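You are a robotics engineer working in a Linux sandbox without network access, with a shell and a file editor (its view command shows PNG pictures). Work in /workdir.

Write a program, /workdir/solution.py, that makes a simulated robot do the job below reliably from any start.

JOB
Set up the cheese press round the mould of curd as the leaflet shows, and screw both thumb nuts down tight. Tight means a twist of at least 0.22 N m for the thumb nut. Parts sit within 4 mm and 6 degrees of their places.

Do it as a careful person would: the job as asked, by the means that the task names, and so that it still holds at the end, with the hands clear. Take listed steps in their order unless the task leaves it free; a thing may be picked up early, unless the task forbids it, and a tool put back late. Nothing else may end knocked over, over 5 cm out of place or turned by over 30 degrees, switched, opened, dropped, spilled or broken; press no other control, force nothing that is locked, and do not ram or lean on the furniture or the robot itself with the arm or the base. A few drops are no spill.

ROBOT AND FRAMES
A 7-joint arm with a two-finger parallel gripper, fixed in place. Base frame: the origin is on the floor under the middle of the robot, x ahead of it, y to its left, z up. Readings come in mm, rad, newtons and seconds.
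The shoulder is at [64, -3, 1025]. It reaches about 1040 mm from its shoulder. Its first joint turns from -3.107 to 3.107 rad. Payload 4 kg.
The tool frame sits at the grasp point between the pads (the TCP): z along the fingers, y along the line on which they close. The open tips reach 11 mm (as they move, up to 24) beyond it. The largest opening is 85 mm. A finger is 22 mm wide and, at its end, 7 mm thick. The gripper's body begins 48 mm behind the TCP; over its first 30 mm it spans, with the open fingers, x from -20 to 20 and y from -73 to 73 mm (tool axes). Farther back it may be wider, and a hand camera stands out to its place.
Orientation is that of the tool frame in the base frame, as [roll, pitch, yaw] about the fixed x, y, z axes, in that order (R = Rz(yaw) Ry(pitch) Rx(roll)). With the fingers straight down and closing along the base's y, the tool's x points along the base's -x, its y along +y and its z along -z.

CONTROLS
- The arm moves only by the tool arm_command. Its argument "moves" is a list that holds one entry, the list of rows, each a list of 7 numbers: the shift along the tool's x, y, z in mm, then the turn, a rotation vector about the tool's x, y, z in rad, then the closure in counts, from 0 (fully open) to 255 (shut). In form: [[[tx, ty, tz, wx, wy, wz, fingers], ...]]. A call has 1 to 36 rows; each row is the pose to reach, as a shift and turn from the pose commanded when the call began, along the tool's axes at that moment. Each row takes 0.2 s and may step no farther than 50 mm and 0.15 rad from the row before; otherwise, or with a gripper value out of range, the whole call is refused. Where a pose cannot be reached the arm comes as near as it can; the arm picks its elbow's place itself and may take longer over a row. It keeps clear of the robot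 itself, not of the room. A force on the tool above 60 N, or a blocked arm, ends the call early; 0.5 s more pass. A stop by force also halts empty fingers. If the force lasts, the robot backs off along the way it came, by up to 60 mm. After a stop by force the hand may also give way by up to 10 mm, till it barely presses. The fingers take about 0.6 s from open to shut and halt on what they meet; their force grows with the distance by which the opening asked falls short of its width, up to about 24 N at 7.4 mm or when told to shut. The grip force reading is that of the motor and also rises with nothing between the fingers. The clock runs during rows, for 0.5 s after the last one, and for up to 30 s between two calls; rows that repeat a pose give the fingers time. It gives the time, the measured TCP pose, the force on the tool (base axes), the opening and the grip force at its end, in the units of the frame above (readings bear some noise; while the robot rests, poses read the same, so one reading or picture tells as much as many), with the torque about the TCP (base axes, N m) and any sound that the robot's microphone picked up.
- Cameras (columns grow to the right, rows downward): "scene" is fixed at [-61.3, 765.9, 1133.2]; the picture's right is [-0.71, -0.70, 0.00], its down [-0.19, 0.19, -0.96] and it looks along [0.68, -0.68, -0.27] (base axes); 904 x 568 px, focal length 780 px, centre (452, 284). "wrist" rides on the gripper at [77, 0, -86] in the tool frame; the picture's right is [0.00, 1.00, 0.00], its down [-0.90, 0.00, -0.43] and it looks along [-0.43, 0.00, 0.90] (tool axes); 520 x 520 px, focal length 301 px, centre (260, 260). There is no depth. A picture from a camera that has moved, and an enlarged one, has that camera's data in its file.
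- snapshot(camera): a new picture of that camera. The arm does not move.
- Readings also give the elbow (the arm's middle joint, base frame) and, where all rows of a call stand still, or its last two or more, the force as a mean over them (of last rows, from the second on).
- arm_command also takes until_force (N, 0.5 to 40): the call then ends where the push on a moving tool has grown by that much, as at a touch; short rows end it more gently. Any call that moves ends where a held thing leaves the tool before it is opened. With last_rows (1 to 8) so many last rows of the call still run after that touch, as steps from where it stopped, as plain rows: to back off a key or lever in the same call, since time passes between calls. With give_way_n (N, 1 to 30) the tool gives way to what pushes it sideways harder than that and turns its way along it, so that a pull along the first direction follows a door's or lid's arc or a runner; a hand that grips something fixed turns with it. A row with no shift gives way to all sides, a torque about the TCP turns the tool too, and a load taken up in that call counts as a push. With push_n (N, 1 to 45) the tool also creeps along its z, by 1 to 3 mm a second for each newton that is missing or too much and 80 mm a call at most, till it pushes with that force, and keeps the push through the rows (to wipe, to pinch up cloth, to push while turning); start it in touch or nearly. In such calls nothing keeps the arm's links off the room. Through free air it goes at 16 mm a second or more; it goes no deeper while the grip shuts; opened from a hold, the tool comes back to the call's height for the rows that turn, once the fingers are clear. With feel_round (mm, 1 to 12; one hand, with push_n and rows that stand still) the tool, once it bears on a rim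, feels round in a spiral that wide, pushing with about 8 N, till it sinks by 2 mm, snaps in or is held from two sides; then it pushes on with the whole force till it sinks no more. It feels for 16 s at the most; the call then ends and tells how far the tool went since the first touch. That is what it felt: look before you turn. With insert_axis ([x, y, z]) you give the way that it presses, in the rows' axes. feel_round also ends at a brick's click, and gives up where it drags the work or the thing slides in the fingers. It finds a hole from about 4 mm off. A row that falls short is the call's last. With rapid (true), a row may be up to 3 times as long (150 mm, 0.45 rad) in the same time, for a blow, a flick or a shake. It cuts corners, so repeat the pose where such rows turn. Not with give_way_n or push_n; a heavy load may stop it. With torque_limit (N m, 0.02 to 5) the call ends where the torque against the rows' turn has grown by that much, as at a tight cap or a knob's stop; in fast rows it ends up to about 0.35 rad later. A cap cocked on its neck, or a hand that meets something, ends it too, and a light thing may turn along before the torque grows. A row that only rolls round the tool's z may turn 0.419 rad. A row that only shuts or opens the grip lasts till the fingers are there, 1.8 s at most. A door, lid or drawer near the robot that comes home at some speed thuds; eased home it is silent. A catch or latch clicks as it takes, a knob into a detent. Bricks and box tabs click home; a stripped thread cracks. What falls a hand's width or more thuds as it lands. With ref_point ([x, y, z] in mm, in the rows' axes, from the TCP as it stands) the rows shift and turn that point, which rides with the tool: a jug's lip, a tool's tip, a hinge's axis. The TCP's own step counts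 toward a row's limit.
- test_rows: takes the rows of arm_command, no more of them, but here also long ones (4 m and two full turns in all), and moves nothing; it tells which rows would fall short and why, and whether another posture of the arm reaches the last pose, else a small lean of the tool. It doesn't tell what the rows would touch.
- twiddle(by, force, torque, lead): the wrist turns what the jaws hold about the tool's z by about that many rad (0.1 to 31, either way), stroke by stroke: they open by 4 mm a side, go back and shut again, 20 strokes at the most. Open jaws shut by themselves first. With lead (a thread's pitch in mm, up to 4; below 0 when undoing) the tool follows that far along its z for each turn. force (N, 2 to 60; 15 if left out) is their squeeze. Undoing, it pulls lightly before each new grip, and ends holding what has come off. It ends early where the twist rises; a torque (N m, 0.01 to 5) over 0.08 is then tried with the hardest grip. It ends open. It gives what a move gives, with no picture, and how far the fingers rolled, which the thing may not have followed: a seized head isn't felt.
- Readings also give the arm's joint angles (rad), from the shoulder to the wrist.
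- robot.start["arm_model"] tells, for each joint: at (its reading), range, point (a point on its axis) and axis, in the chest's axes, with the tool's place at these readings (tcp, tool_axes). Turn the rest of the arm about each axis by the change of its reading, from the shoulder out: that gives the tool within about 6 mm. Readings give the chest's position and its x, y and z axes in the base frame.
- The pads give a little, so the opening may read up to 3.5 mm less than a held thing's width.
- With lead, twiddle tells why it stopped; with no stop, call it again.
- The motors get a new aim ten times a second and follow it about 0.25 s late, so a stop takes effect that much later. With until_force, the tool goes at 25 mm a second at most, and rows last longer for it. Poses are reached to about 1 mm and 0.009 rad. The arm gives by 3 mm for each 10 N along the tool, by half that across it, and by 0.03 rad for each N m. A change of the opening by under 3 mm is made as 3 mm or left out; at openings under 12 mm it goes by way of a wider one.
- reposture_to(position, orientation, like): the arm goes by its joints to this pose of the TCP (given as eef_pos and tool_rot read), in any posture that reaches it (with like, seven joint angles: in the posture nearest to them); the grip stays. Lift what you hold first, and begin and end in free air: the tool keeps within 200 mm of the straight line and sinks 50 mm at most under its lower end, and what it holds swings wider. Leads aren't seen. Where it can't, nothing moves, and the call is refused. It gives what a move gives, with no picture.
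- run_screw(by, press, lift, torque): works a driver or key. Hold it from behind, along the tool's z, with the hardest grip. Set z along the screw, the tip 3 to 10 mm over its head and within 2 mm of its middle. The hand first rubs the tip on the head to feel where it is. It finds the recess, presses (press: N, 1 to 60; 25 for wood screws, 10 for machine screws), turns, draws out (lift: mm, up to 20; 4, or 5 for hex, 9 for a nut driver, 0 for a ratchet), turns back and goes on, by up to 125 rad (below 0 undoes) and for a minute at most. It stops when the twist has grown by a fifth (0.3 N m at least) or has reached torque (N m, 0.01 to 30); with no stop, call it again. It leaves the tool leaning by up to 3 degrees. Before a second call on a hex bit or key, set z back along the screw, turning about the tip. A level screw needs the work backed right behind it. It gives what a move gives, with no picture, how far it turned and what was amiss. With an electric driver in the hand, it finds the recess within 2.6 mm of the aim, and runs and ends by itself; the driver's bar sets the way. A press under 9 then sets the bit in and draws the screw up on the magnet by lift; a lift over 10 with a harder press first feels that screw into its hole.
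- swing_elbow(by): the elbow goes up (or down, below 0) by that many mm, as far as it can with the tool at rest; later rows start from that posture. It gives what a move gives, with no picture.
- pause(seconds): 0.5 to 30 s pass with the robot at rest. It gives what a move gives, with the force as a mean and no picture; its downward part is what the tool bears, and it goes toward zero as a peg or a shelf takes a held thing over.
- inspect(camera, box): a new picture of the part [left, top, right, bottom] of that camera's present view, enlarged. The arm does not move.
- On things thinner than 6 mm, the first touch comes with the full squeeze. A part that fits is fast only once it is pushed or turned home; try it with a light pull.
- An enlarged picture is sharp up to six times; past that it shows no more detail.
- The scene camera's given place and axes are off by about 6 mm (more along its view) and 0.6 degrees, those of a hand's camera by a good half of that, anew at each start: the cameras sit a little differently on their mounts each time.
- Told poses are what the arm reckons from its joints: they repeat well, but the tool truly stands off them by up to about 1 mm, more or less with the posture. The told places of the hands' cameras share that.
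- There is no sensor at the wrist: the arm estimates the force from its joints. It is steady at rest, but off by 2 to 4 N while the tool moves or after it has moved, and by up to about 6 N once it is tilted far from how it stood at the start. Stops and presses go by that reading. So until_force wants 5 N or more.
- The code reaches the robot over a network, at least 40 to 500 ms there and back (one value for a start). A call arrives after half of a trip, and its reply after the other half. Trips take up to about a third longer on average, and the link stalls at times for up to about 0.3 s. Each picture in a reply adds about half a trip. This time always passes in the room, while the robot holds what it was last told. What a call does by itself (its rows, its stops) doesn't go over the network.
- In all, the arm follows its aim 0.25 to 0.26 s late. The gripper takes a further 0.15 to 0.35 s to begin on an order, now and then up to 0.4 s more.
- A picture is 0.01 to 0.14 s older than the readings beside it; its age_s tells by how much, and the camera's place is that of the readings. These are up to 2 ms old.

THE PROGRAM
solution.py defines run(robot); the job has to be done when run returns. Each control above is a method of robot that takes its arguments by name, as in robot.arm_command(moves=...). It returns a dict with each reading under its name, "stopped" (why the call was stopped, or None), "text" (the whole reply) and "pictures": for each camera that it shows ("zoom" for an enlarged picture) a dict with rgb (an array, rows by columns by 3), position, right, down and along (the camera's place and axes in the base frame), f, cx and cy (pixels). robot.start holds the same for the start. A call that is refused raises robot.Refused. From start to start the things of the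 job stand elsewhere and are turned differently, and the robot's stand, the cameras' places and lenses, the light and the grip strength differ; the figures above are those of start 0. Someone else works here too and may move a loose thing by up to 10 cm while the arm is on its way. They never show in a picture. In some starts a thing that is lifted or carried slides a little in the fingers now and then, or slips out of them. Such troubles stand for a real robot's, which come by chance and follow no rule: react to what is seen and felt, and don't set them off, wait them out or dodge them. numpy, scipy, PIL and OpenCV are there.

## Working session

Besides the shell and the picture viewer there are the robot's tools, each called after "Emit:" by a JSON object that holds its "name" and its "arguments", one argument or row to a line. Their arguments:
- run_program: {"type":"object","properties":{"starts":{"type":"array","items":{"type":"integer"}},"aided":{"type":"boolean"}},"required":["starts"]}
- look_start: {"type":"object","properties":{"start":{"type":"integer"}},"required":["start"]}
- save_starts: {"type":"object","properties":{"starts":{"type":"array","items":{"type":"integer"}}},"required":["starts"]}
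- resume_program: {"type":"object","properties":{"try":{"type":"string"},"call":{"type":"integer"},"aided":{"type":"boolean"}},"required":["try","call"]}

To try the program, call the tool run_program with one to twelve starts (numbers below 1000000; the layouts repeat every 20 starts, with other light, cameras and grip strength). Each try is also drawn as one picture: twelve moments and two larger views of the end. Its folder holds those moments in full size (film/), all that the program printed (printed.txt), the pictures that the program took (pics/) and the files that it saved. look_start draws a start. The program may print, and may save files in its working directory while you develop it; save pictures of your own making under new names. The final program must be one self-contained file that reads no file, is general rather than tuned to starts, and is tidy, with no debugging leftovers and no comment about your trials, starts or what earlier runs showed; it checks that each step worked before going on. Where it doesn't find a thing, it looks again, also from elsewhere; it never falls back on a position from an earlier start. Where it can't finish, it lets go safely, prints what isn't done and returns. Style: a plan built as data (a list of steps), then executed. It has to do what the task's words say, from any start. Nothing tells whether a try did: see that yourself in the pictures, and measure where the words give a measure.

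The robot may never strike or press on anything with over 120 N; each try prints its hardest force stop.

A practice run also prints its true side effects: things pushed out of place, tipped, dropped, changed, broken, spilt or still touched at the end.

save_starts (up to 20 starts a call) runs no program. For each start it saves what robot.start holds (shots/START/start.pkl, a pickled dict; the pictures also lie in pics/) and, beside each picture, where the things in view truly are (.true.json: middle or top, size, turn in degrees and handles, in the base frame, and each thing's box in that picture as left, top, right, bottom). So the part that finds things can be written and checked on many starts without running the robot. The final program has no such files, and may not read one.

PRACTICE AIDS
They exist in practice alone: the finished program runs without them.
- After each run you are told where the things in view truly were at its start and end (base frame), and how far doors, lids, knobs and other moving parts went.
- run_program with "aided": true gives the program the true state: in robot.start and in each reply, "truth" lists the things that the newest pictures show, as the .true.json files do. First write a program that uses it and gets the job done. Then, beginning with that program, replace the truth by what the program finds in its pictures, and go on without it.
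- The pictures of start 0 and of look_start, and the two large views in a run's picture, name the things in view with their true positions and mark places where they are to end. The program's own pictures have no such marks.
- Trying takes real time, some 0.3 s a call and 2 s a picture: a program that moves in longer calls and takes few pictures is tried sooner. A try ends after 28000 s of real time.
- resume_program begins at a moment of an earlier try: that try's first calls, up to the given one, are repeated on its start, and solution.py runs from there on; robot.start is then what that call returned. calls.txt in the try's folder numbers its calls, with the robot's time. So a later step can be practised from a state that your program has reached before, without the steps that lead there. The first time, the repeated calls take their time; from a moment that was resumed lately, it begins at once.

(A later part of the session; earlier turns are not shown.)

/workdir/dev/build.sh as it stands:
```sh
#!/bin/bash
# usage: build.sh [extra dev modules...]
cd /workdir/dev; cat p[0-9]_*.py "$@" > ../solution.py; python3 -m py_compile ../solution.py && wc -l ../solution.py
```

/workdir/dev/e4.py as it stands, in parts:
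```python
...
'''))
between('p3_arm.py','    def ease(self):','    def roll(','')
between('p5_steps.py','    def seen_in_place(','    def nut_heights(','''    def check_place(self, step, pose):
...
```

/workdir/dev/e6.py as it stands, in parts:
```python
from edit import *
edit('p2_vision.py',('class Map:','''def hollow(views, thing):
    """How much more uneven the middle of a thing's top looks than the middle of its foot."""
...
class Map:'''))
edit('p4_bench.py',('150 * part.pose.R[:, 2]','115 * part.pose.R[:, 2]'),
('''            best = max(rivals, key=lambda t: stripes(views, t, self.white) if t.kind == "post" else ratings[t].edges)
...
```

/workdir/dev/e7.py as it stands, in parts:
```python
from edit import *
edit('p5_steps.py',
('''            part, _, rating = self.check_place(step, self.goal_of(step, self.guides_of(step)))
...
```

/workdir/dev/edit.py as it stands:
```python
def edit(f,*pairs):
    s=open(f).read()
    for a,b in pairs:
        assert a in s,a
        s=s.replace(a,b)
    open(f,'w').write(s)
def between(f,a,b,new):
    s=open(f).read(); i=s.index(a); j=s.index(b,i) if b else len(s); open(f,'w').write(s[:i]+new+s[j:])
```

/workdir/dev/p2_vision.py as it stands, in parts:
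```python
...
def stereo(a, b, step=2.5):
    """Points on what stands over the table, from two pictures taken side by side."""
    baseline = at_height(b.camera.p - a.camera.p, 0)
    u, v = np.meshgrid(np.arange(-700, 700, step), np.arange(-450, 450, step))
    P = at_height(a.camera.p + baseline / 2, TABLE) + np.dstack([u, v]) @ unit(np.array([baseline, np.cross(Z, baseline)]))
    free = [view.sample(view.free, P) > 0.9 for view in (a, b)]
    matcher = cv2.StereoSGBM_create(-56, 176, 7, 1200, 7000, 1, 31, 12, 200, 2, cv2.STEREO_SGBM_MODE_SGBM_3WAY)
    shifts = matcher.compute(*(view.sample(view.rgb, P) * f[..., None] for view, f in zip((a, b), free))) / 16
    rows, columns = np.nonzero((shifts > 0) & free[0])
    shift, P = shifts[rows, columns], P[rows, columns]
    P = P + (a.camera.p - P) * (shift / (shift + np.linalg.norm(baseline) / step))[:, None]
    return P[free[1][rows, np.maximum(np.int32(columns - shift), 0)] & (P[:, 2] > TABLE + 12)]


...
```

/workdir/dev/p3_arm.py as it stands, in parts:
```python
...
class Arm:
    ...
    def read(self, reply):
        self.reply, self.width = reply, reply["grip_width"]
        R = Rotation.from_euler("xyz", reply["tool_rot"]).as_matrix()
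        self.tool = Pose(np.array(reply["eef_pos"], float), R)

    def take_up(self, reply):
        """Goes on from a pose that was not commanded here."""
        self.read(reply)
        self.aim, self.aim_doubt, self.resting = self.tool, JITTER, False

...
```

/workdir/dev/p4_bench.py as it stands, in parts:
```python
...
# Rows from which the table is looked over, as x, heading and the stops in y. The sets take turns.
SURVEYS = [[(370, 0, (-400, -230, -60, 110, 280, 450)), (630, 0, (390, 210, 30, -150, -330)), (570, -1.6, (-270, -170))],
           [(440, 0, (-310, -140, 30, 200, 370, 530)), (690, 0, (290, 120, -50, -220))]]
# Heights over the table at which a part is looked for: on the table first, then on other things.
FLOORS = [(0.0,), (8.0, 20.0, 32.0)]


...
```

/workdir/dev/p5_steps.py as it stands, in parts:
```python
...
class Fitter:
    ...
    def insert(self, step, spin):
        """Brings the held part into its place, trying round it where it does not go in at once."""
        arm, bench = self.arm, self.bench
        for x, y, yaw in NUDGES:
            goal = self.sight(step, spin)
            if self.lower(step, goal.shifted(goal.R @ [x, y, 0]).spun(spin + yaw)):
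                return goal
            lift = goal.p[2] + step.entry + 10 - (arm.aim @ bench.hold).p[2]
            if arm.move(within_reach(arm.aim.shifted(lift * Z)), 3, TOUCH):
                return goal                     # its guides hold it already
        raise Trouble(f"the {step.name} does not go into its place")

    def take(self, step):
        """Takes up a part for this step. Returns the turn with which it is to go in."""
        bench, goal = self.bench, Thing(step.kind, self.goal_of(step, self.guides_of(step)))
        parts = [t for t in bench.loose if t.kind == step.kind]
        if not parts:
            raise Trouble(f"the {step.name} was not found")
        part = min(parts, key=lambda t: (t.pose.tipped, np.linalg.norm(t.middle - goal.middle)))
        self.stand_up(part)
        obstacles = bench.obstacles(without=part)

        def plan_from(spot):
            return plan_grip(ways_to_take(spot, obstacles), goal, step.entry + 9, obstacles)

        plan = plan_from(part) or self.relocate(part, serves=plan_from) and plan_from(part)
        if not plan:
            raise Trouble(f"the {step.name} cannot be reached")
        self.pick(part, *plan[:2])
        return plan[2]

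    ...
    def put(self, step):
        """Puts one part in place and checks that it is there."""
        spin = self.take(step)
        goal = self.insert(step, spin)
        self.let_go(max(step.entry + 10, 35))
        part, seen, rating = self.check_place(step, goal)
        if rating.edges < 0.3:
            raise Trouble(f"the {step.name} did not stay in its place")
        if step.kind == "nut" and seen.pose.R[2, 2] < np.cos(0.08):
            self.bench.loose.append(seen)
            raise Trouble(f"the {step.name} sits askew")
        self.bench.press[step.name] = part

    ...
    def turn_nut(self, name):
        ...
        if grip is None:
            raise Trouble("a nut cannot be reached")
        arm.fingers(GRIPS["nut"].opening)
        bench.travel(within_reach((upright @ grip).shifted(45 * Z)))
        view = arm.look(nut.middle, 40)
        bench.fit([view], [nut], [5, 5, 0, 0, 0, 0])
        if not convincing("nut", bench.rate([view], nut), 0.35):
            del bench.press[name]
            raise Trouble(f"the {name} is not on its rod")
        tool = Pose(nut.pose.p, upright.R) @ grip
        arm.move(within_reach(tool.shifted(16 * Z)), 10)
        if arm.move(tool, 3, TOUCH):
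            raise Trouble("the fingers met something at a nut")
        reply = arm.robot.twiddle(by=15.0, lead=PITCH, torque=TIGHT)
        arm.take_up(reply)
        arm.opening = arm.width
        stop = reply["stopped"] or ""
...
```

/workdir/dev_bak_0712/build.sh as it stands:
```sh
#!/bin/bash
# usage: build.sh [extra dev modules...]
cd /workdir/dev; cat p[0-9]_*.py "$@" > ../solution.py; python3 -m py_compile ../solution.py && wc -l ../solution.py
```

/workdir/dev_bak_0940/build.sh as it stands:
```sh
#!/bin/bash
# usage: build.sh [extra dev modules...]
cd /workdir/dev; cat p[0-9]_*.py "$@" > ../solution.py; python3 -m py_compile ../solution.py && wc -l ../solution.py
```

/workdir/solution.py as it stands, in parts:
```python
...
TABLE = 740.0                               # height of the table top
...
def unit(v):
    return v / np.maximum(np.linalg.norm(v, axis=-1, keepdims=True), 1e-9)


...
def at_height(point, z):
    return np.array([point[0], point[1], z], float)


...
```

```bash
cd /workdir/dev; grep -vE "fit#|reposture" ../runs/038_start67/log.txt | cut -c1-140 | head -40; grep -E "set_down|set down|grip lean|left the tool|exam" ../runs/035_start67/log.txt | sed -n 5,24p | cut -c1-150;  awk '$1>=340 && $1<=349' ../runs/035_start67/joints.txt | cut -c1-150
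```

```text
[1360.5 c67] survey 1 clutter 1355 missing []
[1360.5 c67] FOUND IN PLACE pan
[1360.5 c67] == nut 2
[1360.5 c67]   grip lean 0.25 roll 1.5 tipped 0 at [449.0  26.7]
[1389.5 c83]   lobes moved [-0.1 -0.3  1.0]
[1392.3 c85]   stop stopped in row 13: the force on the tool changed by as much as was ask [666.0, 357.9, 990.9] F [-1.4, -0.2, 3.0] w 35.2
[1395.7 c85]   short 2.1
[1400.8 c88]   short -0.8
[1400.8 c88]   IN dz -0.8 aim -4.0 xy [-0.2 -0.1] F [-4.6, -1.9, 6.3] w 35.2
[1409.8 c96] == tightening of the nuts
[1409.8 c97]   heights {'nut 1': 954.0, 'nut 2': 953.9}
[1421.3 c105] twiddle {'by': 15.0, 'lead': 1.25, 'torque': 0.35} 14.992 6 None [659.3, 195.5, 984.4] [-1.2, 1.0, 1.0] -2.286
[1494.8 c111]   heights {'nut 1': 952.0, 'nut 2': 953.9}
[1505.5 c119] twiddle {'by': 15.0, 'lead': 1.25, 'torque': 0.35} 14.992 6 None [664.7, 365.7, 984.9] [-1.2, 0.2, 1.4] -2.416
[1578.8 c125]   heights {'nut 1': 952.0, 'nut 2': 951.8}
[1589.8 c133] twiddle {'by': 15.0, 'lead': 1.25, 'torque': 0.35} 14.992 6 None [659.0, 195.2, 982.5] [-1.0, 0.8, 1.8] -2.3
[1662.7 c139]   heights {'nut 1': 948.4, 'nut 2': 951.8}
[1673.7 c147] twiddle {'by': 15.0, 'lead': 1.25, 'torque': 0.35} 14.992 6 None [663.4, 366.1, 983.5] [-1.8, 0.6, 2.2] -2.412
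[1748.1 c153]   heights {'nut 1': 948.7, 'nut 2': 948.5}
[1759.2 c161] twiddle {'by': 15.0, 'lead': 1.25, 'torque': 0.35} 12.392 6 None [659.5, 196.0, 978.5] [-1.2, 1.8, 0.8] -2.793
[1829.8 c167]   heights {'nut 1': 945.5, 'nut 2': 948.6}
[1840.6 c175] twiddle {'by': 15.0, 'lead': 1.25, 'torque': 0.35} 6.056 7 the twist at the wrist rose to the torque asked for [663.4, 365.8, 
[1909.6 c184]   heights {'nut 1': 945.9, 'nut 2': 946.6}
[1920.2 c192] twiddle {'by': 15.0, 'lead': 1.25, 'torque': 0.35} 0.035 2 the twist at the wrist rose to the torque asked for [658.7, 196.1, 
[1946.3 c201]   heights {'nut 1': 945.8, 'nut 2': 946.8}
[1956.8 c209] twiddle {'by': 15.0, 'lead': 1.25, 'torque': 0.35} 0.035 2 the twist at the wrist rose to the torque asked for [663.6, 365.9, 
[1982.4 c218]   heights {'nut 1': 945.8, 'nut 2': 947.2}
[1992.9 c226] twiddle {'by': 15.0, 'lead': 1.25, 'torque': 0.35} 0.035 2 the twist at the wrist rose to the torque asked for [659.2, 196.2, 
[2019.0 c235]   heights {'nut 1': 945.9, 'nut 2': 947.1}
[2021.7 c236] real 1168
[ 252.9 c153]   grip lean 0.0 roll 0.1 tipped 0 at [436.7 437.6]
[ 291.0 c177]   grip lean 0.0 roll 0.1 tipped 0 at [738.3 -34.3]
[ 309.3 c190]   stop stopped in row 7: the held thing left the tool; the commanded pose is  [738.0, -34.6, 930.5] F [-0.8, 0.8, 0.6] w 0.0
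[ 391.4 c246]   exam#1 follower tipped 0 level [739.3 -35.1 753.0] 0.83/0.79/0.72  
[ 391.4 c246]   grip lean 0.0 roll 0.1 tipped 0 at [739.3 -35.1]
[ 434.3 c273]   grip lean 0.0 roll -0.1 tipped 0 at [526.8 -67.0]
[ 452.3 c286]   stop stopped in row 11: the held thing left the tool; the commanded pose is [526.8, -68.0, 1044.6] F [0.2, 1.3, 0.1] w 0.0
[ 527.2 c334]   exam#2 block tipped 1 level [497.6 -62.0 760.0] 0.72/0.59/0.60  
[ 527.2 c334]   grip lean -0.47 roll -0.1 tipped 1 at [478.0 -58.1]
[ 544.4 c347]   set down at [497.6 -62.0 740.0]
[ 544.4 c348]   stop stopped in row 14: the held thing left the tool; the commanded pose is [495.2, -67.5, 818.6] F [-1.3, -1.2, 2.0] w 0.0
[ 547.9 c348] TROUBLE set_down the part slipped out of the fingers
[ 642.5 c407]   exam#3 block tipped 1 level [539.9 -69.5 760.0] 0.73/0.56/0.75  
[ 642.5 c407]   grip lean 1.02 roll 0.5 tipped 1 at [558.9 -63.2]
[ 661.4 c420]   set down at [539.9 -69.5 740.0]
[ 689.5 c436]   exam#4 block tipped 0 level [539.5 -69.8 760.0] 0.88/0.39/0.94  
[ 689.5 c436]   grip lean 0.0 roll -0.1 tipped 0 at [539.5 -69.8]
[ 728.1 c461]   grip lean 0.1 roll 1.0 tipped 0 at [419.9 222.7]
[ 781.4 c492]   grip lean 0.1 roll -0.1 tipped 0 at [696.8  54.3]
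[ 822.1 c518]   grip lean 0.33 roll 0.6 tipped 0 at [777.0 159.7]
340 arm_command block [502.3, -62.6, 855.3] [-0.271, 0.883, -0.234, 1.257, 0.131, 1.491, -0.159] [0.4, 1.6, 0.1] 52.4
341 arm_command block [502.5, -62.3, 770.2] [-0.276, 1.011, -0.239, 1.302, 0.166, 1.321, -0.166] [-0.5, 3.8, 0.7] 52.4
342 arm_command block [502.8, -62.6, 770.2] [-0.276, 1.012, -0.237, 1.299, 0.166, 1.325, -0.168] [-0.5, 3.7, 0.2] 52.4
344 arm_command block [502.8, -62.5, 770.3] [-0.276, 1.012, -0.237, 1.299, 0.166, 1.325, -0.168] [-0.6, 3.8, 0.3] 38.4
345 arm_command block [502.8, -62.6, 770.3] [-0.276, 1.012, -0.237, 1.299, 0.166, 1.325, -0.168] [-0.5, 3.7, 0.3] 38.4
346 arm_command block [502.3, -62.6, 777.7] [-0.276, 0.998, -0.239, 1.299, 0.162, 1.337, -0.168] [-0.3, 2.5, -1.7] 38.4
347 arm_command block [502.5, -62.5, 818.4] [-0.278, 0.935, -0.243, 1.283, 0.15, 1.414, -0.162] [-0.3, 1.4, -0.7] 38.4
348 arm_command block [495.2, -67.5, 818.6] [-0.864, 0.648, -0.623, 2.238, 0.426, -0.01, 0.403] [-1.3, -1.2, 2.0] 0.0
349 arm_command block [495.5, -67.3, 818.7] [-0.866, 0.649, -0.627, 2.236, 0.426, -0.007, 0.403] [-1.7, -1.0, 2.0] 52.4
```

```bash
cd /workdir/dev; python3 - <<'E'
from edit import *
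edit('p3_arm.py',("self.resting","self.at_rest"))
edit('p5_steps.py',
('f"the {step.name} does not go into its place"','f"the {step.kind} does not go into its place"'),
('f"the {step.name} was not found"','f"the {step.kind} was not found"'),
('f"the {step.name} cannot be reached"','f"the {step.kind} cannot be reached"'),
('f"the {step.name} did not stay in its place"','f"the {step.kind} did not stay in its place"'),
('f"the {step.name} sits askew"','"the nut sits askew"'),
('f"the {name} is not on its rod"','f"{name} is not on its rod"'),
)
edit('p2_vision.py',
("""    P = at_height(a.camera.p + baseline / 2, TABLE) + np.dstack([u, v]) @ unit(np.array([baseline, np.cross(Z, baseline)]))
""","""    axes = unit(np.array([baseline, np.cross(Z, baseline)]))
    P = at_height(a.camera.p + baseline / 2, TABLE) + np.dstack([u, v]) @ axes
"""))
edit('p4_bench.py',
("""SURVEYS = [[(370, 0, (-400, -230, -60, 110, 280, 450)), (630, 0, (390, 210, 30, -150, -330)), (570, -1.6, (-270, -170))],
           [(440, 0, (-310, -140, 30, 200, 370, 530)), (690, 0, (290, 120, -50, -220))]]
""","""SURVEYS = [
    [(370, 0, (-400, -230, -60, 110, 280, 450)), (630, 0, (390, 210, 30, -150, -330)), (570, -1.6, (-270, -170))],
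    [(440, 0, (-310, -140, 30, 200, 370, 530)), (690, 0, (290, 120, -50, -220))],
]
"""))
E
./build.sh; awk 'length>120{print FILENAME":"FNR": "length}' p[0-9]_*.py; python3 -m pyflakes ../solution.py 2>&1 | head; python3 - <<'E'
import ast,collections,re
src=open('/workdir/solution.py').read(); t=ast.parse(src)
names=collections.Counter(re.findall(r'[A-Za-z_]\w*',src))
for n in ast.walk(t):
    if isinstance(n,(ast.FunctionDef,ast.ClassDef)) and names[n.name]<2: print('unused def',n.name)
    if isinstance(n,ast.FunctionDef):
        used={x.id for x in ast.walk(n) if isinstance(x,ast.Name) and isinstance(x.ctx,ast.Load)}
        for a in n.args.args:
            if a.arg not in used and a.arg!='self': print('unused arg',n.name,a.arg)
        for x in ast.walk(n):
            if isinstance(x,ast.Name) and isinstance(x.ctx,ast.Store) and x.id not in used and x.id!='_': print('unused var',n.name,x.id)
    if isinstance(n,(ast.Import,ast.ImportFrom)):
        for a in n.names:
            if names[(a.asname or a.name)]<2: print('unused import',a.name)
for n in t.body:
    if isinstance(n,ast.Assign):
        for x in ast.walk(n.targets[0]):
            if isinstance(x,ast.Name) and names[x.id]<2: print('unused const',x.id)
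for a in set(re.findall(r'self\.(\w+)',src)):
    if len(re.findall(r'\.'+a+r'\b',src))<2 and 'def '+a not in src: print('attr once',a)
E
```

```text
1478 ../solution.py
python3.13: No module named pyflakes
unused def __matmul__
unused arg edges eye
```

```bash
cd /workdir/dev; ./build.sh d_log.py
```

```text
1570 ../solution.py
```

Emit:
{"name": "run_program", "arguments": {
  "starts": [76,77,78,79,80,81,82,83,84,85,86,87]
}}

```text
start 76: the program ran to its end; ended at 1276 s after 543 calls; force stops 0; side effects: none; picture: runs/039_start76/film.png
truly, at the start (base frame, mm): cheese press base middle [590.0, 200.0, 848.0], turned -90.0 degrees; gauge post middle [575.0, -114.0, 782.0], turned -66.0 degrees; whey pan middle [609.0, 429.0, 749.0], turned 33.0 degrees; cheese mould middle [426.0, 488.0, 776.0], turned -92.0 degrees; follower disc middle [678.0, -27.0, 753.0], turned -84.0 degrees; pusher block middle [765.0, -118.0, 760.0], turned 150.0 degrees; dark press bar middle [378.0, 206.0, 749.0], turned -92.0 degrees; pale top bar middle [450.0, 298.0, 748.0], turned -95.0 degrees; brass spring seat middle [570.0, 41.0, 745.0], turned 104.0 degrees; coil spring middle [452.0, 136.0, 758.0], turned -104.0 degrees; brass spring seat middle [474.0, 17.0, 745.0], turned 2.0 degrees; coil spring middle [434.0, -122.0, 758.0], turned 85.0 degrees; thumb nut middle [403.0, 25.0, 750.0], turned 122.0 degrees; thumb nut middle [422.0, -192.0, 750.0], turned -164.0 degrees; salve tin middle [780.0, -195.0, 749.0], turned 90.0 degrees; green mailer right lid wing middle [654.0, -393.0, 741.0], turned to 0.0 degrees (shut 90.0, open 0.0)
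truly, at the end (base frame, mm): cheese press base middle [590.0, 200.0, 848.0], turned -90.0 degrees; gauge post middle [590.0, 199.0, 917.0], turned -37.0 degrees; whey pan middle [590.0, 200.0, 775.0], turned 63.0 degrees; cheese mould middle [591.0, 201.0, 805.0], turned -63.0 degrees; follower disc middle [591.0, 200.0, 831.0], turned -84.0 degrees; pusher block middle [591.0, 200.0, 846.0], turned 166.0 degrees; dark press bar middle [590.0, 199.0, 875.0], turned 90.0 degrees; pale top bar middle [590.0, 200.0, 938.0], turned -90.0 degrees; brass spring seat middle [590.0, 115.0, 890.0], turned 150.0 degrees; coil spring middle [590.0, 115.0, 912.0], turned -148.0 degrees; brass spring seat middle [590.0, 286.0, 888.0], turned 107.0 degrees; coil spring middle [591.0, 285.0, 911.0], turned 143.0 degrees; thumb nut middle [590.0, 115.0, 956.0], turned 124.0 degrees; thumb nut middle [590.0, 285.0, 955.0], turned -68.0 degrees
truly, parts that move: green mailer right lid wing turns from 90 (shut) to 0 (open) degrees: 0 at the start, 0 to 0 on the way, 0 at the end; green mailer tuck flap turns from 90 (shut) to 0 (open) degrees: -0 at the start, -0 to -0 on the way, -0 at the end; green mailer right back ear turns from 90 (shut) to 0 (open) degrees: 0 at the start, 0 to 0 on the way, 0 at the end
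The press is set up and both nuts are tight.

start 77: the program ran to its end; ended at 1266 s after 542 calls; force stops 0; side effects: none; picture: runs/039_start77/film.png
truly, at the start (base frame, mm): cheese press base middle [703.0, 93.0, 848.0], turned -87.0 degrees; gauge post middle [581.0, -233.0, 782.0], turned -89.0 degrees; whey pan middle [811.0, 342.0, 749.0], turned -21.0 degrees; cheese mould middle [546.0, 348.0, 776.0], turned 68.0 degrees; follower disc middle [761.0, -87.0, 753.0], turned -97.0 degrees; pusher block middle [629.0, -103.0, 760.0], turned -140.0 degrees; dark press bar middle [490.0, 105.0, 749.0], turned -98.0 degrees; pale top bar middle [575.0, 77.0, 748.0], turned -85.0 degrees; brass spring seat middle [690.0, 307.0, 745.0], turned 42.0 degrees; coil spring middle [812.0, -255.0, 758.0], turned -156.0 degrees; brass spring seat middle [490.0, -275.0, 745.0], turned 163.0 degrees; coil spring middle [689.0, -296.0, 758.0], turned 71.0 degrees; thumb nut middle [559.0, -70.0, 750.0], turned -167.0 degrees; thumb nut middle [488.0, -96.0, 750.0], turned -111.0 degrees
truly, at the end (base frame, mm): cheese press base middle [703.0, 93.0, 848.0], turned -87.0 degrees; gauge post middle [704.0, 93.0, 917.0], turned -56.0 degrees; whey pan middle [703.0, 93.0, 775.0], turned 16.0 degrees; cheese mould middle [704.0, 93.0, 805.0], turned 131.0 degrees; follower disc middle [704.0, 93.0, 831.0], turned -95.0 degrees; pusher block middle [703.0, 93.0, 846.0], turned -123.0 degrees; dark press bar middle [704.0, 93.0, 875.0], turned -87.0 degrees; pale top bar middle [704.0, 93.0, 938.0], turned -87.0 degrees; brass spring seat middle [708.0, 9.0, 889.0], turned 44.0 degrees; coil spring middle [709.0, 8.0, 911.0], turned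 -127.0 degrees; brass spring seat middle [699.0, 179.0, 889.0], turned 123.0 degrees; coil spring middle [701.0, 178.0, 912.0], turned 139.0 degrees; thumb nut middle [707.0, 8.0, 955.0], turned -106.0 degrees; thumb nut middle [699.0, 178.0, 956.0], turned -139.0 degrees
truly, parts that move: green mailer right lid wing turns from 90 (shut) to 0 (open) degrees: 0 at the start, 0 to 0 on the way, 0 at the end
The press is set up and both nuts are tight.

start 78: the program ran to its end; ended at 1291 s after 559 calls; force stops 0; side effects: none; picture: runs/039_start78/film.png
truly, at the start (base frame, mm): cheese press base middle [597.0, 286.0, 848.0], turned -91.0 degrees; gauge post middle [661.0, 86.0, 782.0], turned -86.0 degrees; whey pan middle [620.0, 509.0, 749.0], turned -109.0 degrees; cheese mould middle [413.0, 484.0, 776.0], turned -135.0 degrees; follower disc middle [406.0, -34.0, 753.0], turned -17.0 degrees; pusher block middle [699.0, -6.0, 760.0], turned 38.0 degrees; dark press bar middle [386.0, 263.0, 749.0], turned -90.0 degrees; pale top bar middle [465.0, 282.0, 748.0], turned -98.0 degrees; brass spring seat middle [545.0, 119.0, 745.0], turned -13.0 degrees; coil spring middle [518.0, -36.0, 758.0], turned 157.0 degrees; brass spring seat middle [559.0, -102.0, 745.0], turned -77.0 degrees; coil spring middle [619.0, -38.0, 758.0], turned -145.0 degrees; thumb nut middle [602.0, 87.0, 750.0], turned -67.0 degrees; thumb nut middle [497.0, 53.0, 750.0], turned -33.0 degrees
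truly, at the end (base frame, mm): cheese press base middle [597.0, 286.0, 848.0], turned -90.0 degrees; gauge post middle [597.0, 286.0, 917.0], turned -72.0 degrees; whey pan middle [598.0, 286.0, 775.0], turned -131.0 degrees; cheese mould middle [598.0, 286.0, 805.0], turned -104.0 degrees; follower disc middle [598.0, 286.0, 831.0], turned -16.0 degrees; pusher block middle [598.0, 287.0, 846.0], turned 38.0 degrees; dark press bar middle [597.0, 286.0, 875.0], turned -90.0 degrees; pale top bar middle [598.0, 286.0, 938.0], turned -90.0 degrees; brass spring seat middle [597.0, 201.0, 889.0], turned -30.0 degrees; coil spring middle [598.0, 371.0, 912.0], turned 171.0 degrees; brass spring seat middle [597.0, 370.0, 889.0], turned 27.0 degrees; coil spring middle [598.0, 200.0, 911.0], turned -118.0 degrees; thumb nut middle [597.0, 201.0, 955.0], turned -23.0 degrees; thumb nut middle [597.0, 371.0, 956.0], turned -3.0 degrees
truly, parts that move: green mailer tuck flap turns from 90 (shut) to 0 (open) degrees: -0 at the start, -0 to -0 on the way, -0 at the end; green mailer right lid wing turns from 90 (shut) to 0 (open) degrees: 0 at the start, 0 to 0 on the way, 0 at the end
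The press is set up and both nuts are tight.

start 79: the program ran to its end; ended at 1316 s after 598 calls; force stops 0; side effects: none; picture: runs/039_start79/film.png
truly, at the start (base frame, mm): cheese press base middle [674.0, 76.0, 848.0], turned -90.0 degrees; gauge post middle [550.0, -129.0, 782.0], turned -121.0 degrees; whey pan middle [682.0, 289.0, 749.0], turned 147.0 degrees; cheese mould middle [496.0, 332.0, 776.0], turned -178.0 degrees; follower disc middle [762.0, -101.0, 753.0], turned -93.0 degrees; pusher block middle [842.0, -195.0, 760.0], turned 173.0 degrees; dark press bar middle [478.0, 120.0, 749.0], turned -87.0 degrees; pale top bar middle [542.0, 105.0, 748.0], turned -94.0 degrees; brass spring seat middle [761.0, -192.0, 745.0], turned -136.0 degrees; coil spring middle [586.0, -260.0, 758.0], turned 53.0 degrees; brass spring seat middle [610.0, -156.0, 745.0], turned 121.0 degrees; coil spring middle [753.0, -241.0, 758.0], turned 108.0 degrees; thumb nut middle [542.0, -203.0, 750.0], turned 78.0 degrees; thumb nut middle [697.0, -317.0, 750.0], turned 94.0 degrees; leaflet middle [526.0, -615.0, 873.0], turned 90.0 degrees
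truly, at the end (base frame, mm): cheese press base middle [675.0, 76.0, 848.0], turned -90.0 degrees; gauge post middle [675.0, 76.0, 917.0], turned -105.0 degrees; whey pan middle [676.0, 76.0, 775.0], turned 11.0 degrees; cheese mould middle [676.0, 76.0, 805.0], turned -131.0 degrees; follower disc middle [676.0, 76.0, 831.0], turned -63.0 degrees; pusher block middle [675.0, 76.0, 846.0], turned 174.0 degrees; dark press bar middle [675.0, 76.0, 875.0], turned -90.0 degrees; pale top bar middle [675.0, 76.0, 938.0], turned -89.0 degrees; brass spring seat middle [675.0, 161.0, 889.0], turned -90.0 degrees; coil spring middle [675.0, 160.0, 912.0], turned 98.0 degrees; brass spring seat middle [675.0, -9.0, 889.0], turned 45.0 degrees; coil spring middle [676.0, -10.0, 911.0], turned 152.0 degrees; thumb nut middle [675.0, -9.0, 955.0], turned 159.0 degrees; thumb nut middle [674.0, 161.0, 956.0], turned 125.0 degrees; leaflet middle [937.0, 112.0, 873.0], turned -91.0 degrees
truly, parts that move: green mailer right lid wing turns from 90 (shut) to 0 (open) degrees: 0 at the start, 0 to 0 on the way, 0 at the end; green mailer tuck flap turns from 90 (shut) to 0 (open) degrees: -0 at the start, -0 to -0 on the way, -0 at the end
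spring 2: the spring is not where it was seen
The press is set up and both nuts are tight.

start 80: the program ran to its end; ended at 1360 s after 538 calls; force stops 0; side effects: none; picture: runs/039_start80/film.png
truly, at the start (base frame, mm): cheese press base middle [619.0, 178.0, 848.0], turned -90.0 degrees; gauge post middle [573.0, -189.0, 782.0], turned -105.0 degrees; whey pan middle [656.0, 407.0, 749.0], turned 170.0 degrees; cheese mould middle [485.0, 371.0, 776.0], turned 168.0 degrees; follower disc middle [653.0, -60.0, 753.0], turned 46.0 degrees; pusher block middle [495.0, -157.0, 760.0], turned 106.0 degrees; dark press bar middle [438.0, 156.0, 749.0], turned -96.0 degrees; pale top bar middle [507.0, 129.0, 748.0], turned -90.0 degrees; brass spring seat middle [437.0, -72.0, 745.0], turned 82.0 degrees; coil spring middle [725.0, 26.0, 758.0], turned 30.0 degrees; brass spring seat middle [558.0, -101.0, 745.0], turned -103.0 degrees; coil spring middle [487.0, -73.0, 758.0], turned 9.0 degrees; thumb nut middle [721.0, -165.0, 750.0], turned -151.0 degrees; thumb nut middle [502.0, -242.0, 750.0], turned -138.0 degrees
truly, at the end (base frame, mm): cheese press base middle [620.0, 179.0, 848.0], turned -90.0 degrees; gauge post middle [619.0, 179.0, 916.0], turned -75.0 degrees; whey pan middle [620.0, 179.0, 775.0], turned -100.0 degrees; cheese mould middle [620.0, 179.0, 805.0], turned -147.0 degrees; follower disc middle [621.0, 178.0, 831.0], turned 46.0 degrees; pusher block middle [620.0, 178.0, 846.0], turned 92.0 degrees; dark press bar middle [619.0, 179.0, 875.0], turned -90.0 degrees; pale top bar middle [619.0, 179.0, 938.0], turned -90.0 degrees; brass spring seat middle [619.0, 264.0, 888.0], turned -174.0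 degrees; coil spring middle [619.0, 94.0, 912.0], turned 74.0 degrees; brass spring seat middle [619.0, 94.0, 890.0], turned -165.0 degrees; coil spring middle [618.0, 263.0, 911.0], turned 52.0 degrees; thumb nut middle [620.0, 94.0, 956.0], turned -135.0 degrees; thumb nut middle [619.0, 264.0, 955.0], turned -116.0 degrees
truly, parts that move: green mailer right lid wing turns from 90 (shut) to 0 (open) degrees: 0 at the start, 0 to 0 on the way, 0 at the end
The press is set up and both nuts are tight.

start 81: the program ran to its end; ended at 1255 s after 540 calls; force stops 0; side effects: none; picture: runs/039_start81/film.png
truly, at the start (base frame, mm): cheese press base middle [649.0, 269.0, 848.0], turned -101.0 degrees; gauge post middle [514.0, 47.0, 782.0], turned -116.0 degrees; whey pan middle [695.0, 535.0, 749.0], turned 170.0 degrees; cheese mould middle [493.0, 557.0, 776.0], turned -16.0 degrees; follower disc middle [751.0, 4.0, 753.0], turned 93.0 degrees; pusher block middle [576.0, -133.0, 760.0], turned 146.0 degrees; dark press bar middle [448.0, 327.0, 749.0], turned -93.0 degrees; pale top bar middle [515.0, 248.0, 748.0], turned -88.0 degrees; brass spring seat middle [850.0, -25.0, 745.0], turned -32.0 degrees; coil spring middle [743.0, 94.0, 758.0], turned 95.0 degrees; brass spring seat middle [460.0, 52.0, 745.0], turned -12.0 degrees; coil spring middle [407.0, 164.0, 758.0], turned 62.0 degrees; thumb nut middle [502.0, -45.0, 750.0], turned 101.0 degrees; thumb nut middle [583.0, 63.0, 750.0], turned 73.0 degrees
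truly, at the end (base frame, mm): cheese press base middle [648.0, 269.0, 848.0], turned -101.0 degrees; gauge post middle [648.0, 269.0, 917.0], turned -98.0 degrees; whey pan middle [648.0, 269.0, 775.0], turned 167.0 degrees; cheese mould middle [648.0, 269.0, 805.0], turned 47.0 degrees; follower disc middle [648.0, 269.0, 831.0], turned 82.0 degrees; pusher block middle [648.0, 269.0, 846.0], turned 164.0 degrees; dark press bar middle [648.0, 270.0, 875.0], turned -101.0 degrees; pale top bar middle [648.0, 269.0, 938.0], turned -101.0 degrees; brass spring seat middle [665.0, 352.0, 889.0], turned -88.0 degrees; coil spring middle [633.0, 186.0, 911.0], turned 132.0 degrees; brass spring seat middle [632.0, 186.0, 889.0], turned -83.0 degrees; coil spring middle [665.0, 353.0, 912.0], turned -9.0 degrees; thumb nut middle [664.0, 352.0, 956.0], turned -149.0 degrees; thumb nut middle [632.0, 186.0, 955.0], turned 159.0 degrees
truly, parts that move: green mailer tuck flap turns from 90 (shut) to 0 (open) degrees: -0 at the start, -0 to -0 on the way, -0 at the end; green mailer right lid wing turns from 90 (shut) to 0 (open) degrees: 0 at the start, 0 to 0 on the way, 0 at the end
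The press is set up and both nuts are tight.

start 82: the program ran to its end; ended at 1325 s after 600 calls; force stops 0; side effects: none; picture: runs/039_start82/film.png
truly, at the start (base frame, mm): cheese press base middle [579.0, 103.0, 848.0], turned -89.0 degrees; gauge post middle [542.0, -239.0, 782.0], turned -110.0 degrees; whey pan middle [621.0, 370.0, 749.0], turned -90.0 degrees; cheese mould middle [431.0, 316.0, 776.0], turned -114.0 degrees; follower disc middle [574.0, -124.0, 753.0], turned -166.0 degrees; pusher block middle [679.0, -165.0, 760.0], turned 4.0 degrees; dark press bar middle [388.0, 112.0, 749.0], turned -92.0 degrees; pale top bar middle [462.0, 100.0, 748.0], turned -90.0 degrees; brass spring seat middle [439.0, -162.0, 745.0], turned -165.0 degrees; coil spring middle [610.0, 276.0, 758.0], turned 179.0 degrees; brass spring seat middle [418.0, -48.0, 745.0], turned -5.0 degrees; coil spring middle [604.0, -301.0, 758.0], turned -175.0 degrees; thumb nut middle [366.0, -113.0, 750.0], turned 124.0 degrees; thumb nut middle [517.0, -296.0, 750.0], turned -30.0 degrees; leaflet middle [838.0, 21.0, 873.0], turned -86.0 degrees
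truly, at the end (base frame, mm): cheese press base middle [579.0, 103.0, 848.0], turned -89.0 degrees; gauge post middle [579.0, 103.0, 916.0], turned -64.0 degrees; whey pan middle [580.0, 103.0, 775.0], turned -46.0 degrees; cheese mould middle [581.0, 104.0, 805.0], turned -69.0 degrees; follower disc middle [580.0, 103.0, 831.0], turned -150.0 degrees; pusher block middle [580.0, 103.0, 846.0], turned 47.0 degrees; dark press bar middle [579.0, 103.0, 875.0], turned 91.0 degrees; pale top bar middle [578.0, 103.0, 938.0], turned -89.0 degrees; brass spring seat middle [578.0, 188.0, 888.0], turned -45.0 degrees; coil spring middle [581.0, 18.0, 912.0], turned 105.0 degrees; brass spring seat middle [580.0, 19.0, 890.0], turned -36.0 degrees; coil spring middle [579.0, 189.0, 911.0], turned -118.0 degrees; thumb nut middle [580.0, 18.0, 956.0], turned 155.0 degrees; thumb nut middle [578.0, 188.0, 955.0], turned 63.0 degrees; leaflet middle [838.0, 21.0, 873.0], turned -86.0 degrees
truly, parts that move: green mailer right lid wing turns from 90 (shut) to 0 (open) degrees: 0 at the start, 0 to 0 on the way, 0 at the end
nut 1: the nut is not where it was seen
The press is set up and both nuts are tight.

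start 83: the program ran to its end; ended at 1314 s after 596 calls; force stops 0; side effects: none; picture: runs/039_start83/film.png
truly, at the start (base frame, mm): cheese press base middle [672.0, 154.0, 848.0], turned -89.0 degrees; gauge post middle [705.0, -135.0, 782.0], turned -56.0 degrees; whey pan middle [681.0, 423.0, 749.0], turned 69.0 degrees; cheese mould middle [492.0, 331.0, 776.0], turned -19.0 degrees; follower disc middle [708.0, -39.0, 753.0], turned 69.0 degrees; pusher block middle [617.0, -210.0, 760.0], turned -103.0 degrees; dark press bar middle [433.0, 123.0, 749.0], turned -94.0 degrees; pale top bar middle [553.0, 152.0, 748.0], turned -90.0 degrees; brass spring seat middle [452.0, -119.0, 745.0], turned -106.0 degrees; coil spring middle [580.0, -64.0, 758.0], turned -160.0 degrees; brass spring seat middle [535.0, -135.0, 745.0], turned 65.0 degrees; coil spring middle [409.0, -43.0, 758.0], turned -59.0 degrees; thumb nut middle [545.0, -13.0, 750.0], turned -171.0 degrees; thumb nut middle [761.0, -170.0, 750.0], turned 94.0 degrees; leaflet middle [476.0, -565.0, 873.0], turned 90.0 degrees
truly, at the end (base frame, mm): cheese press base middle [672.0, 154.0, 848.0], turned -89.0 degrees; gauge post middle [673.0, 154.0, 917.0], turned -25.0 degrees; whey pan middle [673.0, 154.0, 775.0], turned 72.0 degrees; cheese mould middle [673.0, 154.0, 805.0], turned 28.0 degrees; follower disc middle [674.0, 154.0, 831.0], turned 104.0 degrees; pusher block middle [673.0, 154.0, 846.0], turned -82.0 degrees; dark press bar middle [673.0, 154.0, 875.0], turned -89.0 degrees; pale top bar middle [673.0, 153.0, 938.0], turned -89.0 degrees; brass spring seat middle [671.0, 239.0, 889.0], turned -179.0 degrees; coil spring middle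 [674.0, 69.0, 911.0], turned -73.0 degrees; brass spring seat middle [674.0, 69.0, 889.0], turned 7.0 degrees; coil spring middle [671.0, 239.0, 912.0], turned -95.0 degrees; thumb nut middle [673.0, 69.0, 955.0], turned -111.0 degrees; thumb nut middle [671.0, 239.0, 956.0], turned 139.0 degrees; leaflet middle [908.0, 170.0, 873.0], turned -96.0 degrees
truly, parts that move: green mailer right lid wing turns from 90 (shut) to 0 (open) degrees: 0 at the start, 0 to 0 on the way, 0 at the end; green mailer right inner wall turns from 90 (shut) to 0 (open) degrees: 0 at the start, 0 to 0 on the way, 0 at the end
spring 2: the spring is not where it was seen
The press is set up and both nuts are tight.

start 84: the program ran to its end; ended at 1370 s after 599 calls; force stops 0; side effects: none; picture: runs/039_start84/film.png
truly, at the start (base frame, mm): cheese press base middle [687.0, 240.0, 848.0], turned -81.0 degrees; gauge post middle [582.0, -74.0, 782.0], turned -125.0 degrees; whey pan middle [717.0, 492.0, 749.0], turned -111.0 degrees; cheese mould middle [530.0, 491.0, 776.0], turned 33.0 degrees; follower disc middle [741.0, 34.0, 753.0], turned -146.0 degrees; pusher block middle [499.0, -127.0, 760.0], turned 31.0 degrees; dark press bar middle [488.0, 278.0, 749.0], turned -96.0 degrees; pale top bar middle [554.0, 242.0, 748.0], turned -91.0 degrees; brass spring seat middle [607.0, 6.0, 745.0], turned -84.0 degrees; coil spring middle [745.0, -100.0, 758.0], turned 73.0 degrees; brass spring seat middle [604.0, -180.0, 745.0], turned -117.0 degrees; coil spring middle [518.0, 112.0, 758.0], turned 91.0 degrees; thumb nut middle [502.0, -55.0, 750.0], turned -112.0 degrees; thumb nut middle [543.0, 29.0, 750.0], turned 94.0 degrees
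truly, at the end (base frame, mm): cheese press base middle [687.0, 240.0, 848.0], turned -81.0 degrees; gauge post middle [688.0, 240.0, 917.0], turned -85.0 degrees; whey pan middle [686.0, 240.0, 775.0], turned 170.0 degrees; cheese mould middle [686.0, 240.0, 805.0], turned 73.0 degrees; follower disc middle [687.0, 240.0, 831.0], turned -136.0 degrees; pusher block middle [687.0, 240.0, 846.0], turned 41.0 degrees; dark press bar middle [688.0, 240.0, 875.0], turned -81.0 degrees; pale top bar middle [687.0, 241.0, 938.0], turned -81.0 degrees; brass spring seat middle [700.0, 157.0, 889.0], turned 2.0 degrees; coil spring middle [674.0, 324.0, 912.0], turned 112.0 degrees; brass spring seat middle [673.0, 325.0, 889.0], turned -62.0 degrees; coil spring middle [702.0, 156.0, 911.0], turned 85.0 degrees; thumb nut middle [673.0, 324.0, 956.0], turned -11.0 degrees; thumb nut middle [700.0, 156.0, 955.0], turned 143.0 degrees
truly, parts that move: green mailer right lid wing turns from 90 (shut) to 0 (open) degrees: 0 at the start, 0 to 0 on the way, 0 at the end; green mailer tuck flap turns from 90 (shut) to 0 (open) degrees: -0 at the start, -0 to -0 on the way, -0 at the end
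pan: the pan is not where it was seen
The press is set up and both nuts are tight.

start 85: the program ran to its end; ended at 1316 s after 546 calls; force stops 0; side effects: none; picture: runs/039_start85/film.png
truly, at the start (base frame, mm): cheese press base middle [647.0, 268.0, 848.0], turned -104.0 degrees; gauge post middle [584.0, 10.0, 782.0], turned -119.0 degrees; whey pan middle [691.0, 490.0, 749.0], turned -100.0 degrees; cheese mould middle [506.0, 500.0, 776.0], turned 148.0 degrees; follower disc middle [712.0, -136.0, 753.0], turned 172.0 degrees; pusher block middle [539.0, -162.0, 760.0], turned -108.0 degrees; dark press bar middle [441.0, 224.0, 749.0], turned 93.0 degrees; pale top bar middle [512.0, 250.0, 748.0], turned -90.0 degrees; brass spring seat middle [425.0, 57.0, 745.0], turned 88.0 degrees; coil spring middle [737.0, 4.0, 758.0], turned 18.0 degrees; brass spring seat middle [699.0, 78.0, 745.0], turned -135.0 degrees; coil spring middle [489.0, 62.0, 758.0], turned 170.0 degrees; thumb nut middle [527.0, -16.0, 750.0], turned -36.0 degrees; thumb nut middle [638.0, 42.0, 750.0], turned 69.0 degrees
truly, at the end (base frame, mm): cheese press base middle [647.0, 268.0, 848.0], turned -104.0 degrees; gauge post middle [647.0, 269.0, 916.0], turned -90.0 degrees; whey pan middle [647.0, 268.0, 775.0], turned -109.0 degrees; cheese mould middle [647.0, 267.0, 805.0], turned -167.0 degrees; follower disc middle [647.0, 268.0, 831.0], turned 173.0 degrees; pusher block middle [647.0, 268.0, 846.0], turned -91.0 degrees; dark press bar middle [647.0, 268.0, 875.0], turned 76.0 degrees; pale top bar middle [646.0, 268.0, 938.0], turned -104.0 degrees; brass spring seat middle [667.0, 351.0, 888.0], turned 149.0 degrees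; coil spring middle [667.0, 351.0, 911.0], turned 53.0 degrees; brass spring seat middle [626.0, 186.0, 890.0], turned -74.0 degrees; coil spring middle [626.0, 185.0, 912.0], turned 173.0 degrees; thumb nut middle [667.0, 351.0, 955.0], turned -14.0 degrees; thumb nut middle [626.0, 186.0, 956.0], turned 86.0 degrees
truly, parts that move: green mailer tuck flap turns from 90 (shut) to 0 (open) degrees: -0 at the start, -0 to -0 on the way, -0 at the end; green mailer right lid wing turns from 90 (shut) to 0 (open) degrees: 0 at the start, 0 to 0 on the way, 0 at the end
The press is set up and both nuts are tight.

start 86: the program ran to its end; ended at 1369 s after 544 calls; force stops 0; side effects: none; picture: runs/039_start86/film.png
truly, at the start (base frame, mm): cheese press base middle [706.0, 161.0, 848.0], turned 103.0 degrees; gauge post middle [637.0, -108.0, 782.0], turned -104.0 degrees; whey pan middle [725.0, 402.0, 749.0], turned -86.0 degrees; cheese mould middle [535.0, 410.0, 776.0], turned -180.0 degrees; follower disc middle [762.0, -43.0, 753.0], turned -96.0 degrees; pusher block middle [765.0, -142.0, 760.0], turned -46.0 degrees; dark press bar middle [505.0, 81.0, 749.0], turned -86.0 degrees; pale top bar middle [562.0, 150.0, 748.0], turned -90.0 degrees; brass spring seat middle [548.0, -84.0, 745.0], turned -138.0 degrees; coil spring middle [452.0, 15.0, 758.0], turned -155.0 degrees; brass spring seat middle [484.0, -138.0, 745.0], turned 175.0 degrees; coil spring middle [742.0, -251.0, 758.0], turned 3.0 degrees; thumb nut middle [628.0, -41.0, 750.0], turned 145.0 degrees; thumb nut middle [571.0, -157.0, 750.0], turned 88.0 degrees
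truly, at the end (base frame, mm): cheese press base middle [706.0, 162.0, 848.0], turned 103.0 degrees; gauge post middle [706.0, 161.0, 917.0], turned -76.0 degrees; whey pan middle [706.0, 162.0, 775.0], turned -119.0 degrees; cheese mould middle [705.0, 162.0, 805.0], turned -107.0 degrees; follower disc middle [706.0, 162.0, 831.0], turned -37.0 degrees; pusher block middle [706.0, 163.0, 846.0], turned -18.0 degrees; dark press bar middle [706.0, 161.0, 875.0], turned -77.0 degrees; pale top bar middle [706.0, 162.0, 938.0], turned -77.0 degrees; brass spring seat middle [726.0, 79.0, 890.0], turned -64.0 degrees; coil spring middle [726.0, 79.0, 912.0], turned 111.0 degrees; brass spring seat middle [687.0, 244.0, 888.0], turned 85.0 degrees; coil spring middle [687.0, 244.0, 911.0], turned 65.0 degrees; thumb nut middle [726.0, 79.0, 956.0], turned 159.0 degrees; thumb nut middle [687.0, 244.0, 955.0], turned 170.0 degrees
truly, parts that move: green mailer right lid wing turns from 90 (shut) to 0 (open) degrees: 0 at the start, 0 to 0 on the way, 0 at the end
The press is set up and both nuts are tight.

start 87: the program ran to its end; ended at 1217 s after 548 calls; force stops 0; side effects: none; picture: runs/039_start87/film.png
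truly, at the start (base frame, mm): cheese press base middle [663.0, 281.0, 848.0], turned -93.0 degrees; gauge post middle [696.0, 55.0, 782.0], turned -63.0 degrees; whey pan middle [703.0, 514.0, 749.0], turned -25.0 degrees; cheese mould middle [482.0, 444.0, 776.0], turned -7.0 degrees; follower disc middle [738.0, -34.0, 753.0], turned -64.0 degrees; pusher block middle [526.0, -67.0, 760.0], turned -126.0 degrees; dark press bar middle [419.0, 222.0, 749.0], turned -92.0 degrees; pale top bar middle [507.0, 189.0, 748.0], turned -92.0 degrees; brass spring seat middle [645.0, -144.0, 745.0], turned -66.0 degrees; coil spring middle [633.0, 20.0, 758.0], turned 9.0 degrees; brass spring seat middle [776.0, 160.0, 745.0], turned -7.0 degrees; coil spring middle [698.0, 122.0, 758.0], turned 48.0 degrees; thumb nut middle [581.0, 107.0, 750.0], turned 60.0 degrees; thumb nut middle [448.0, 27.0, 750.0], turned 140.0 degrees; leaflet middle [476.0, -465.0, 873.0], turned 90.0 degrees
truly, at the end (base frame, mm): cheese press base middle [663.0, 281.0, 848.0], turned -92.0 degrees; gauge post middle [662.0, 281.0, 917.0], turned -36.0 degrees; whey pan middle [662.0, 281.0, 775.0], turned -6.0 degrees; cheese mould middle [662.0, 281.0, 805.0], turned 53.0 degrees; follower disc middle [663.0, 281.0, 831.0], turned -67.0 degrees; pusher block middle [663.0, 281.0, 846.0], turned -113.0 degrees; dark press bar middle [662.0, 281.0, 875.0], turned -93.0 degrees; pale top bar middle [663.0, 281.0, 938.0], turned -92.0 degrees; brass spring seat middle [667.0, 366.0, 889.0], turned -24.0 degrees; coil spring middle [667.0, 366.0, 912.0], turned 7.0 degrees; brass spring seat middle [659.0, 197.0, 889.0], turned 53.0 degrees; coil spring middle [658.0, 196.0, 911.0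], turned 15.0 degrees; thumb nut middle [659.0, 196.0, 955.0], turned 145.0 degrees; thumb nut middle [666.0, 366.0, 956.0], turned 92.0 degrees
truly, parts that move: green mailer tuck flap turns from 90 (shut) to 0 (open) degrees: -0 at the start, -0 to -0 on the way, -0 at the end; green mailer right lid wing turns from 90 (shut) to 0 (open) degrees: 0 at the start, 0 to 0 on the way, 0 at the end
The press is set up and both nuts are tight.
```

```bash
cd /workdir; python3 dev/sm.py 039 | grep -vE "short|end " | cut -c1-150; for s in $(seq 76 87); do grep -E "  short" runs/039_start$s/log.txt | awk '{printf "%s ", $NF}'; echo -n "| "; done
```

```text
039_start76 blocked {} repost 4 tw 15.0 15.0 15.0 15.0 12.6T 6.8T 0.0T 0.0T
039_start77 blocked {} repost 3 tw 15.0 15.0 15.0 15.0 12.6T 6.3T 0.1T 0.0T
  c85 pan: fit#2 measure_hold pan moved [ 4.1  1.4 -0.5] deg [-0.5  0.8 -0.0] 0.78/0.72/0.32 
  c295 spring 1: fit#59 measure_hold spring moved [-0.0  0.6 -3.6] deg [-0.1  0.4 -0.0] 0.55/0.71/0.43 
  c329 spring 2: fit#70 check_place spring moved [-0.0 -0.5  3.3] deg [ 0.3 -1.2  0.0] 0.47/0.79/0.35 
039_start78 blocked {} repost 4 tw 15.0 15.0 15.0 15.0 12.3T 6.3? 0.4T 0.5T 0.5T
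  c84 pan: fit#2 measure_hold pan moved [ -1.4   5.5 -15.5] deg [ 7.8 -0.9  0.1] 0.58/0.64/0.34 
039_start79 blocked {} repost 2 tw 15.0 15.0 15.0 15.0 12.6T 6.2T 0.1T 0.0T
  c313 spring 2: fit#65 confirm spring moved [3.8 3.7 0.0] deg [0.0 0.0 0.0] 0.05/0.85/0.40 
  c313 spring 2: TROUBLE pick the spring is not where it was seen
  c319 spring 2: fit#67 check_place spring moved [ 2.4 -2.6 -9.0] deg [1.0 1.2 0.0] 0.05/0.37/0.30 
  c359 spring 2: exam#0 spring tipped 0 level [ 546.1 -348.1  758.0] 0.70/0.84/0.91  
  c359 spring 2: survey 4 clutter 1102 missing []
039_start80 blocked {} repost 2 tw 15.0 15.0 15.0 15.0 12.6T 6.1T 0.0T 0.0T
039_start81 blocked {} repost 5 tw 15.0 15.0 15.0 15.0 12.7T 6.2T 0.0T 0.0T
  c88 pan: fit#2 measure_hold pan moved [ -8.1   2.7 -11.6] deg [6.6 6.6 0.0] 0.77/0.70/0.27 
039_start82 blocked {} repost 6 tw 15.0 15.0 15.0 15.0 12.7T 6.9T 0.0T 0.0T
  c227 post: fit#42 check_place post moved [-2.1  0.7  7.6] deg [-0.1 -0.2  0.0] 0.83/0.27/0.50 
  c372 nut 1: fit#81 confirm nut moved [ 2.3 -3.0  0.0] deg [0.0 0.0 0.0] 0.12/0.04/0.55 
  c372 nut 1: TROUBLE pick the nut is not where it was seen
  c378 nut 1: fit#83 check_place nut moved [-2.8 -2.2 -8.8] deg [-3.2 -4.5 -0.0] 0.10/0.01/0.50 
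  c418 nut 1: exam#0 nut tipped 0 level [ 445.0 -163.2  750.0] 0.78/0.52/1.15  
  c418 nut 1: exam#1 nut tipped 2 level [ 445.1 -162.9  750.0] 0.45/0.46/0.74  
  c418 nut 1: survey 2 clutter 1520 missing []
039_start83 blocked {} repost 4 tw 15.0 15.0 15.0 15.0 12.8T 7.1T 0.3T 0.0T
  c84 pan: fit#2 measure_hold pan moved [ 0.8  2.0 -3.1] deg [3.7 0.4 0.0] 0.81/0.69/0.34 
  c315 spring 2: fit#65 confirm spring moved [-1.4 -2.4  0.0] deg [0.0 0.0 0.0] 0.03/0.89/0.41 
  c315 spring 2: TROUBLE pick the spring is not where it was seen
  c321 spring 2: fit#67 check_place spring moved [ 2.7 -2.8  1.0] deg [5.1 3.5 0.0] 0.18/0.55/0.35 
  c359 spring 2: exam#0 spring tipped 0 level [426.1 -92.3 758.0] 0.67/0.87/0.85  
  c359 spring 2: survey 4 clutter 1440 missing []
039_start84 blocked {} repost 6 tw 15.0 15.0 15.0 15.0 12.3T 6.2T 0.0T 0.0T
  c78 pan: fit#1 confirm pan moved [-2.7  0.0  0.0] deg [0.0 0.0 0.0] 0.00/0.44/0.30 
  c78 pan: TROUBLE pick the pan is not where it was seen
  c84 pan: fit#3 check_place pan moved [-2.3 -0.3  9.3] deg [-0.0 -2.7  0.0] 0.33/0.32/0.50 
  c124 pan: exam#0 pan tipped 0 level [673.9 531.0 749.0] 0.81/0.73/1.01  
  c141 pan: fit#6 measure_hold pan moved [-0.9 -1.5 -3.7] deg [-4.2  0.8 -0.0] 0.81/0.71/0.29 
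039_start85 blocked {} repost 5 tw 15.0 15.0 15.0 15.0 12.2T 7.0T 0.0T 0.0T
  c87 pan: fit#2 measure_hold pan moved [ 4.2  1.8 -1.3] deg [-0.3  0.3 -0.0] 0.74/0.70/0.32 
039_start86 blocked {} repost 5 tw 15.0 15.0 15.0 15.0 12.4T 6.4T 0.0T 0.0T
  c85 pan: fit#2 measure_hold pan moved [-1.3 -0.3 -5.2] deg [ 6.1 -0.0  0.0] 0.79/0.68/0.34 
039_start87 blocked {} repost 7 tw 15.0 15.0 15.0 15.0 13.0T 6.5T 0.0T 0.0T
  c84 pan: fit#2 measure_hold pan moved [ 6.0  1.4 -2.4] deg [ 1.5  0.6 -0.0] 0.76/0.70/0.33 
  c335 spring 2: fit#70 check_place spring moved [ 0.3  0.2 -1.2] deg [ 0.3 -1.1 -0.0] 0.48/0.70/0.36 
3.1 -0.1 2.7 -0.3 | 3.3 0.3 3.3 0.5 | 3.0 -0.2 2.4 -0.3 | 3.2 0.2 3.1 -0.0 | 3.8 0.7 3.3 0.2 | 3.4 0.3 3.0 -0.1 | 2.4 -0.6 2.2 -0.6 | 3.2 0.5 3.5 0.3 | 3.0 0.3 4.1 1.2 | 3.0 0.2 2.8 -0.2 | 2.7 -0.3 3.0 -0.1 | 2.0 -1.0 2.9 -0.2 | 
```

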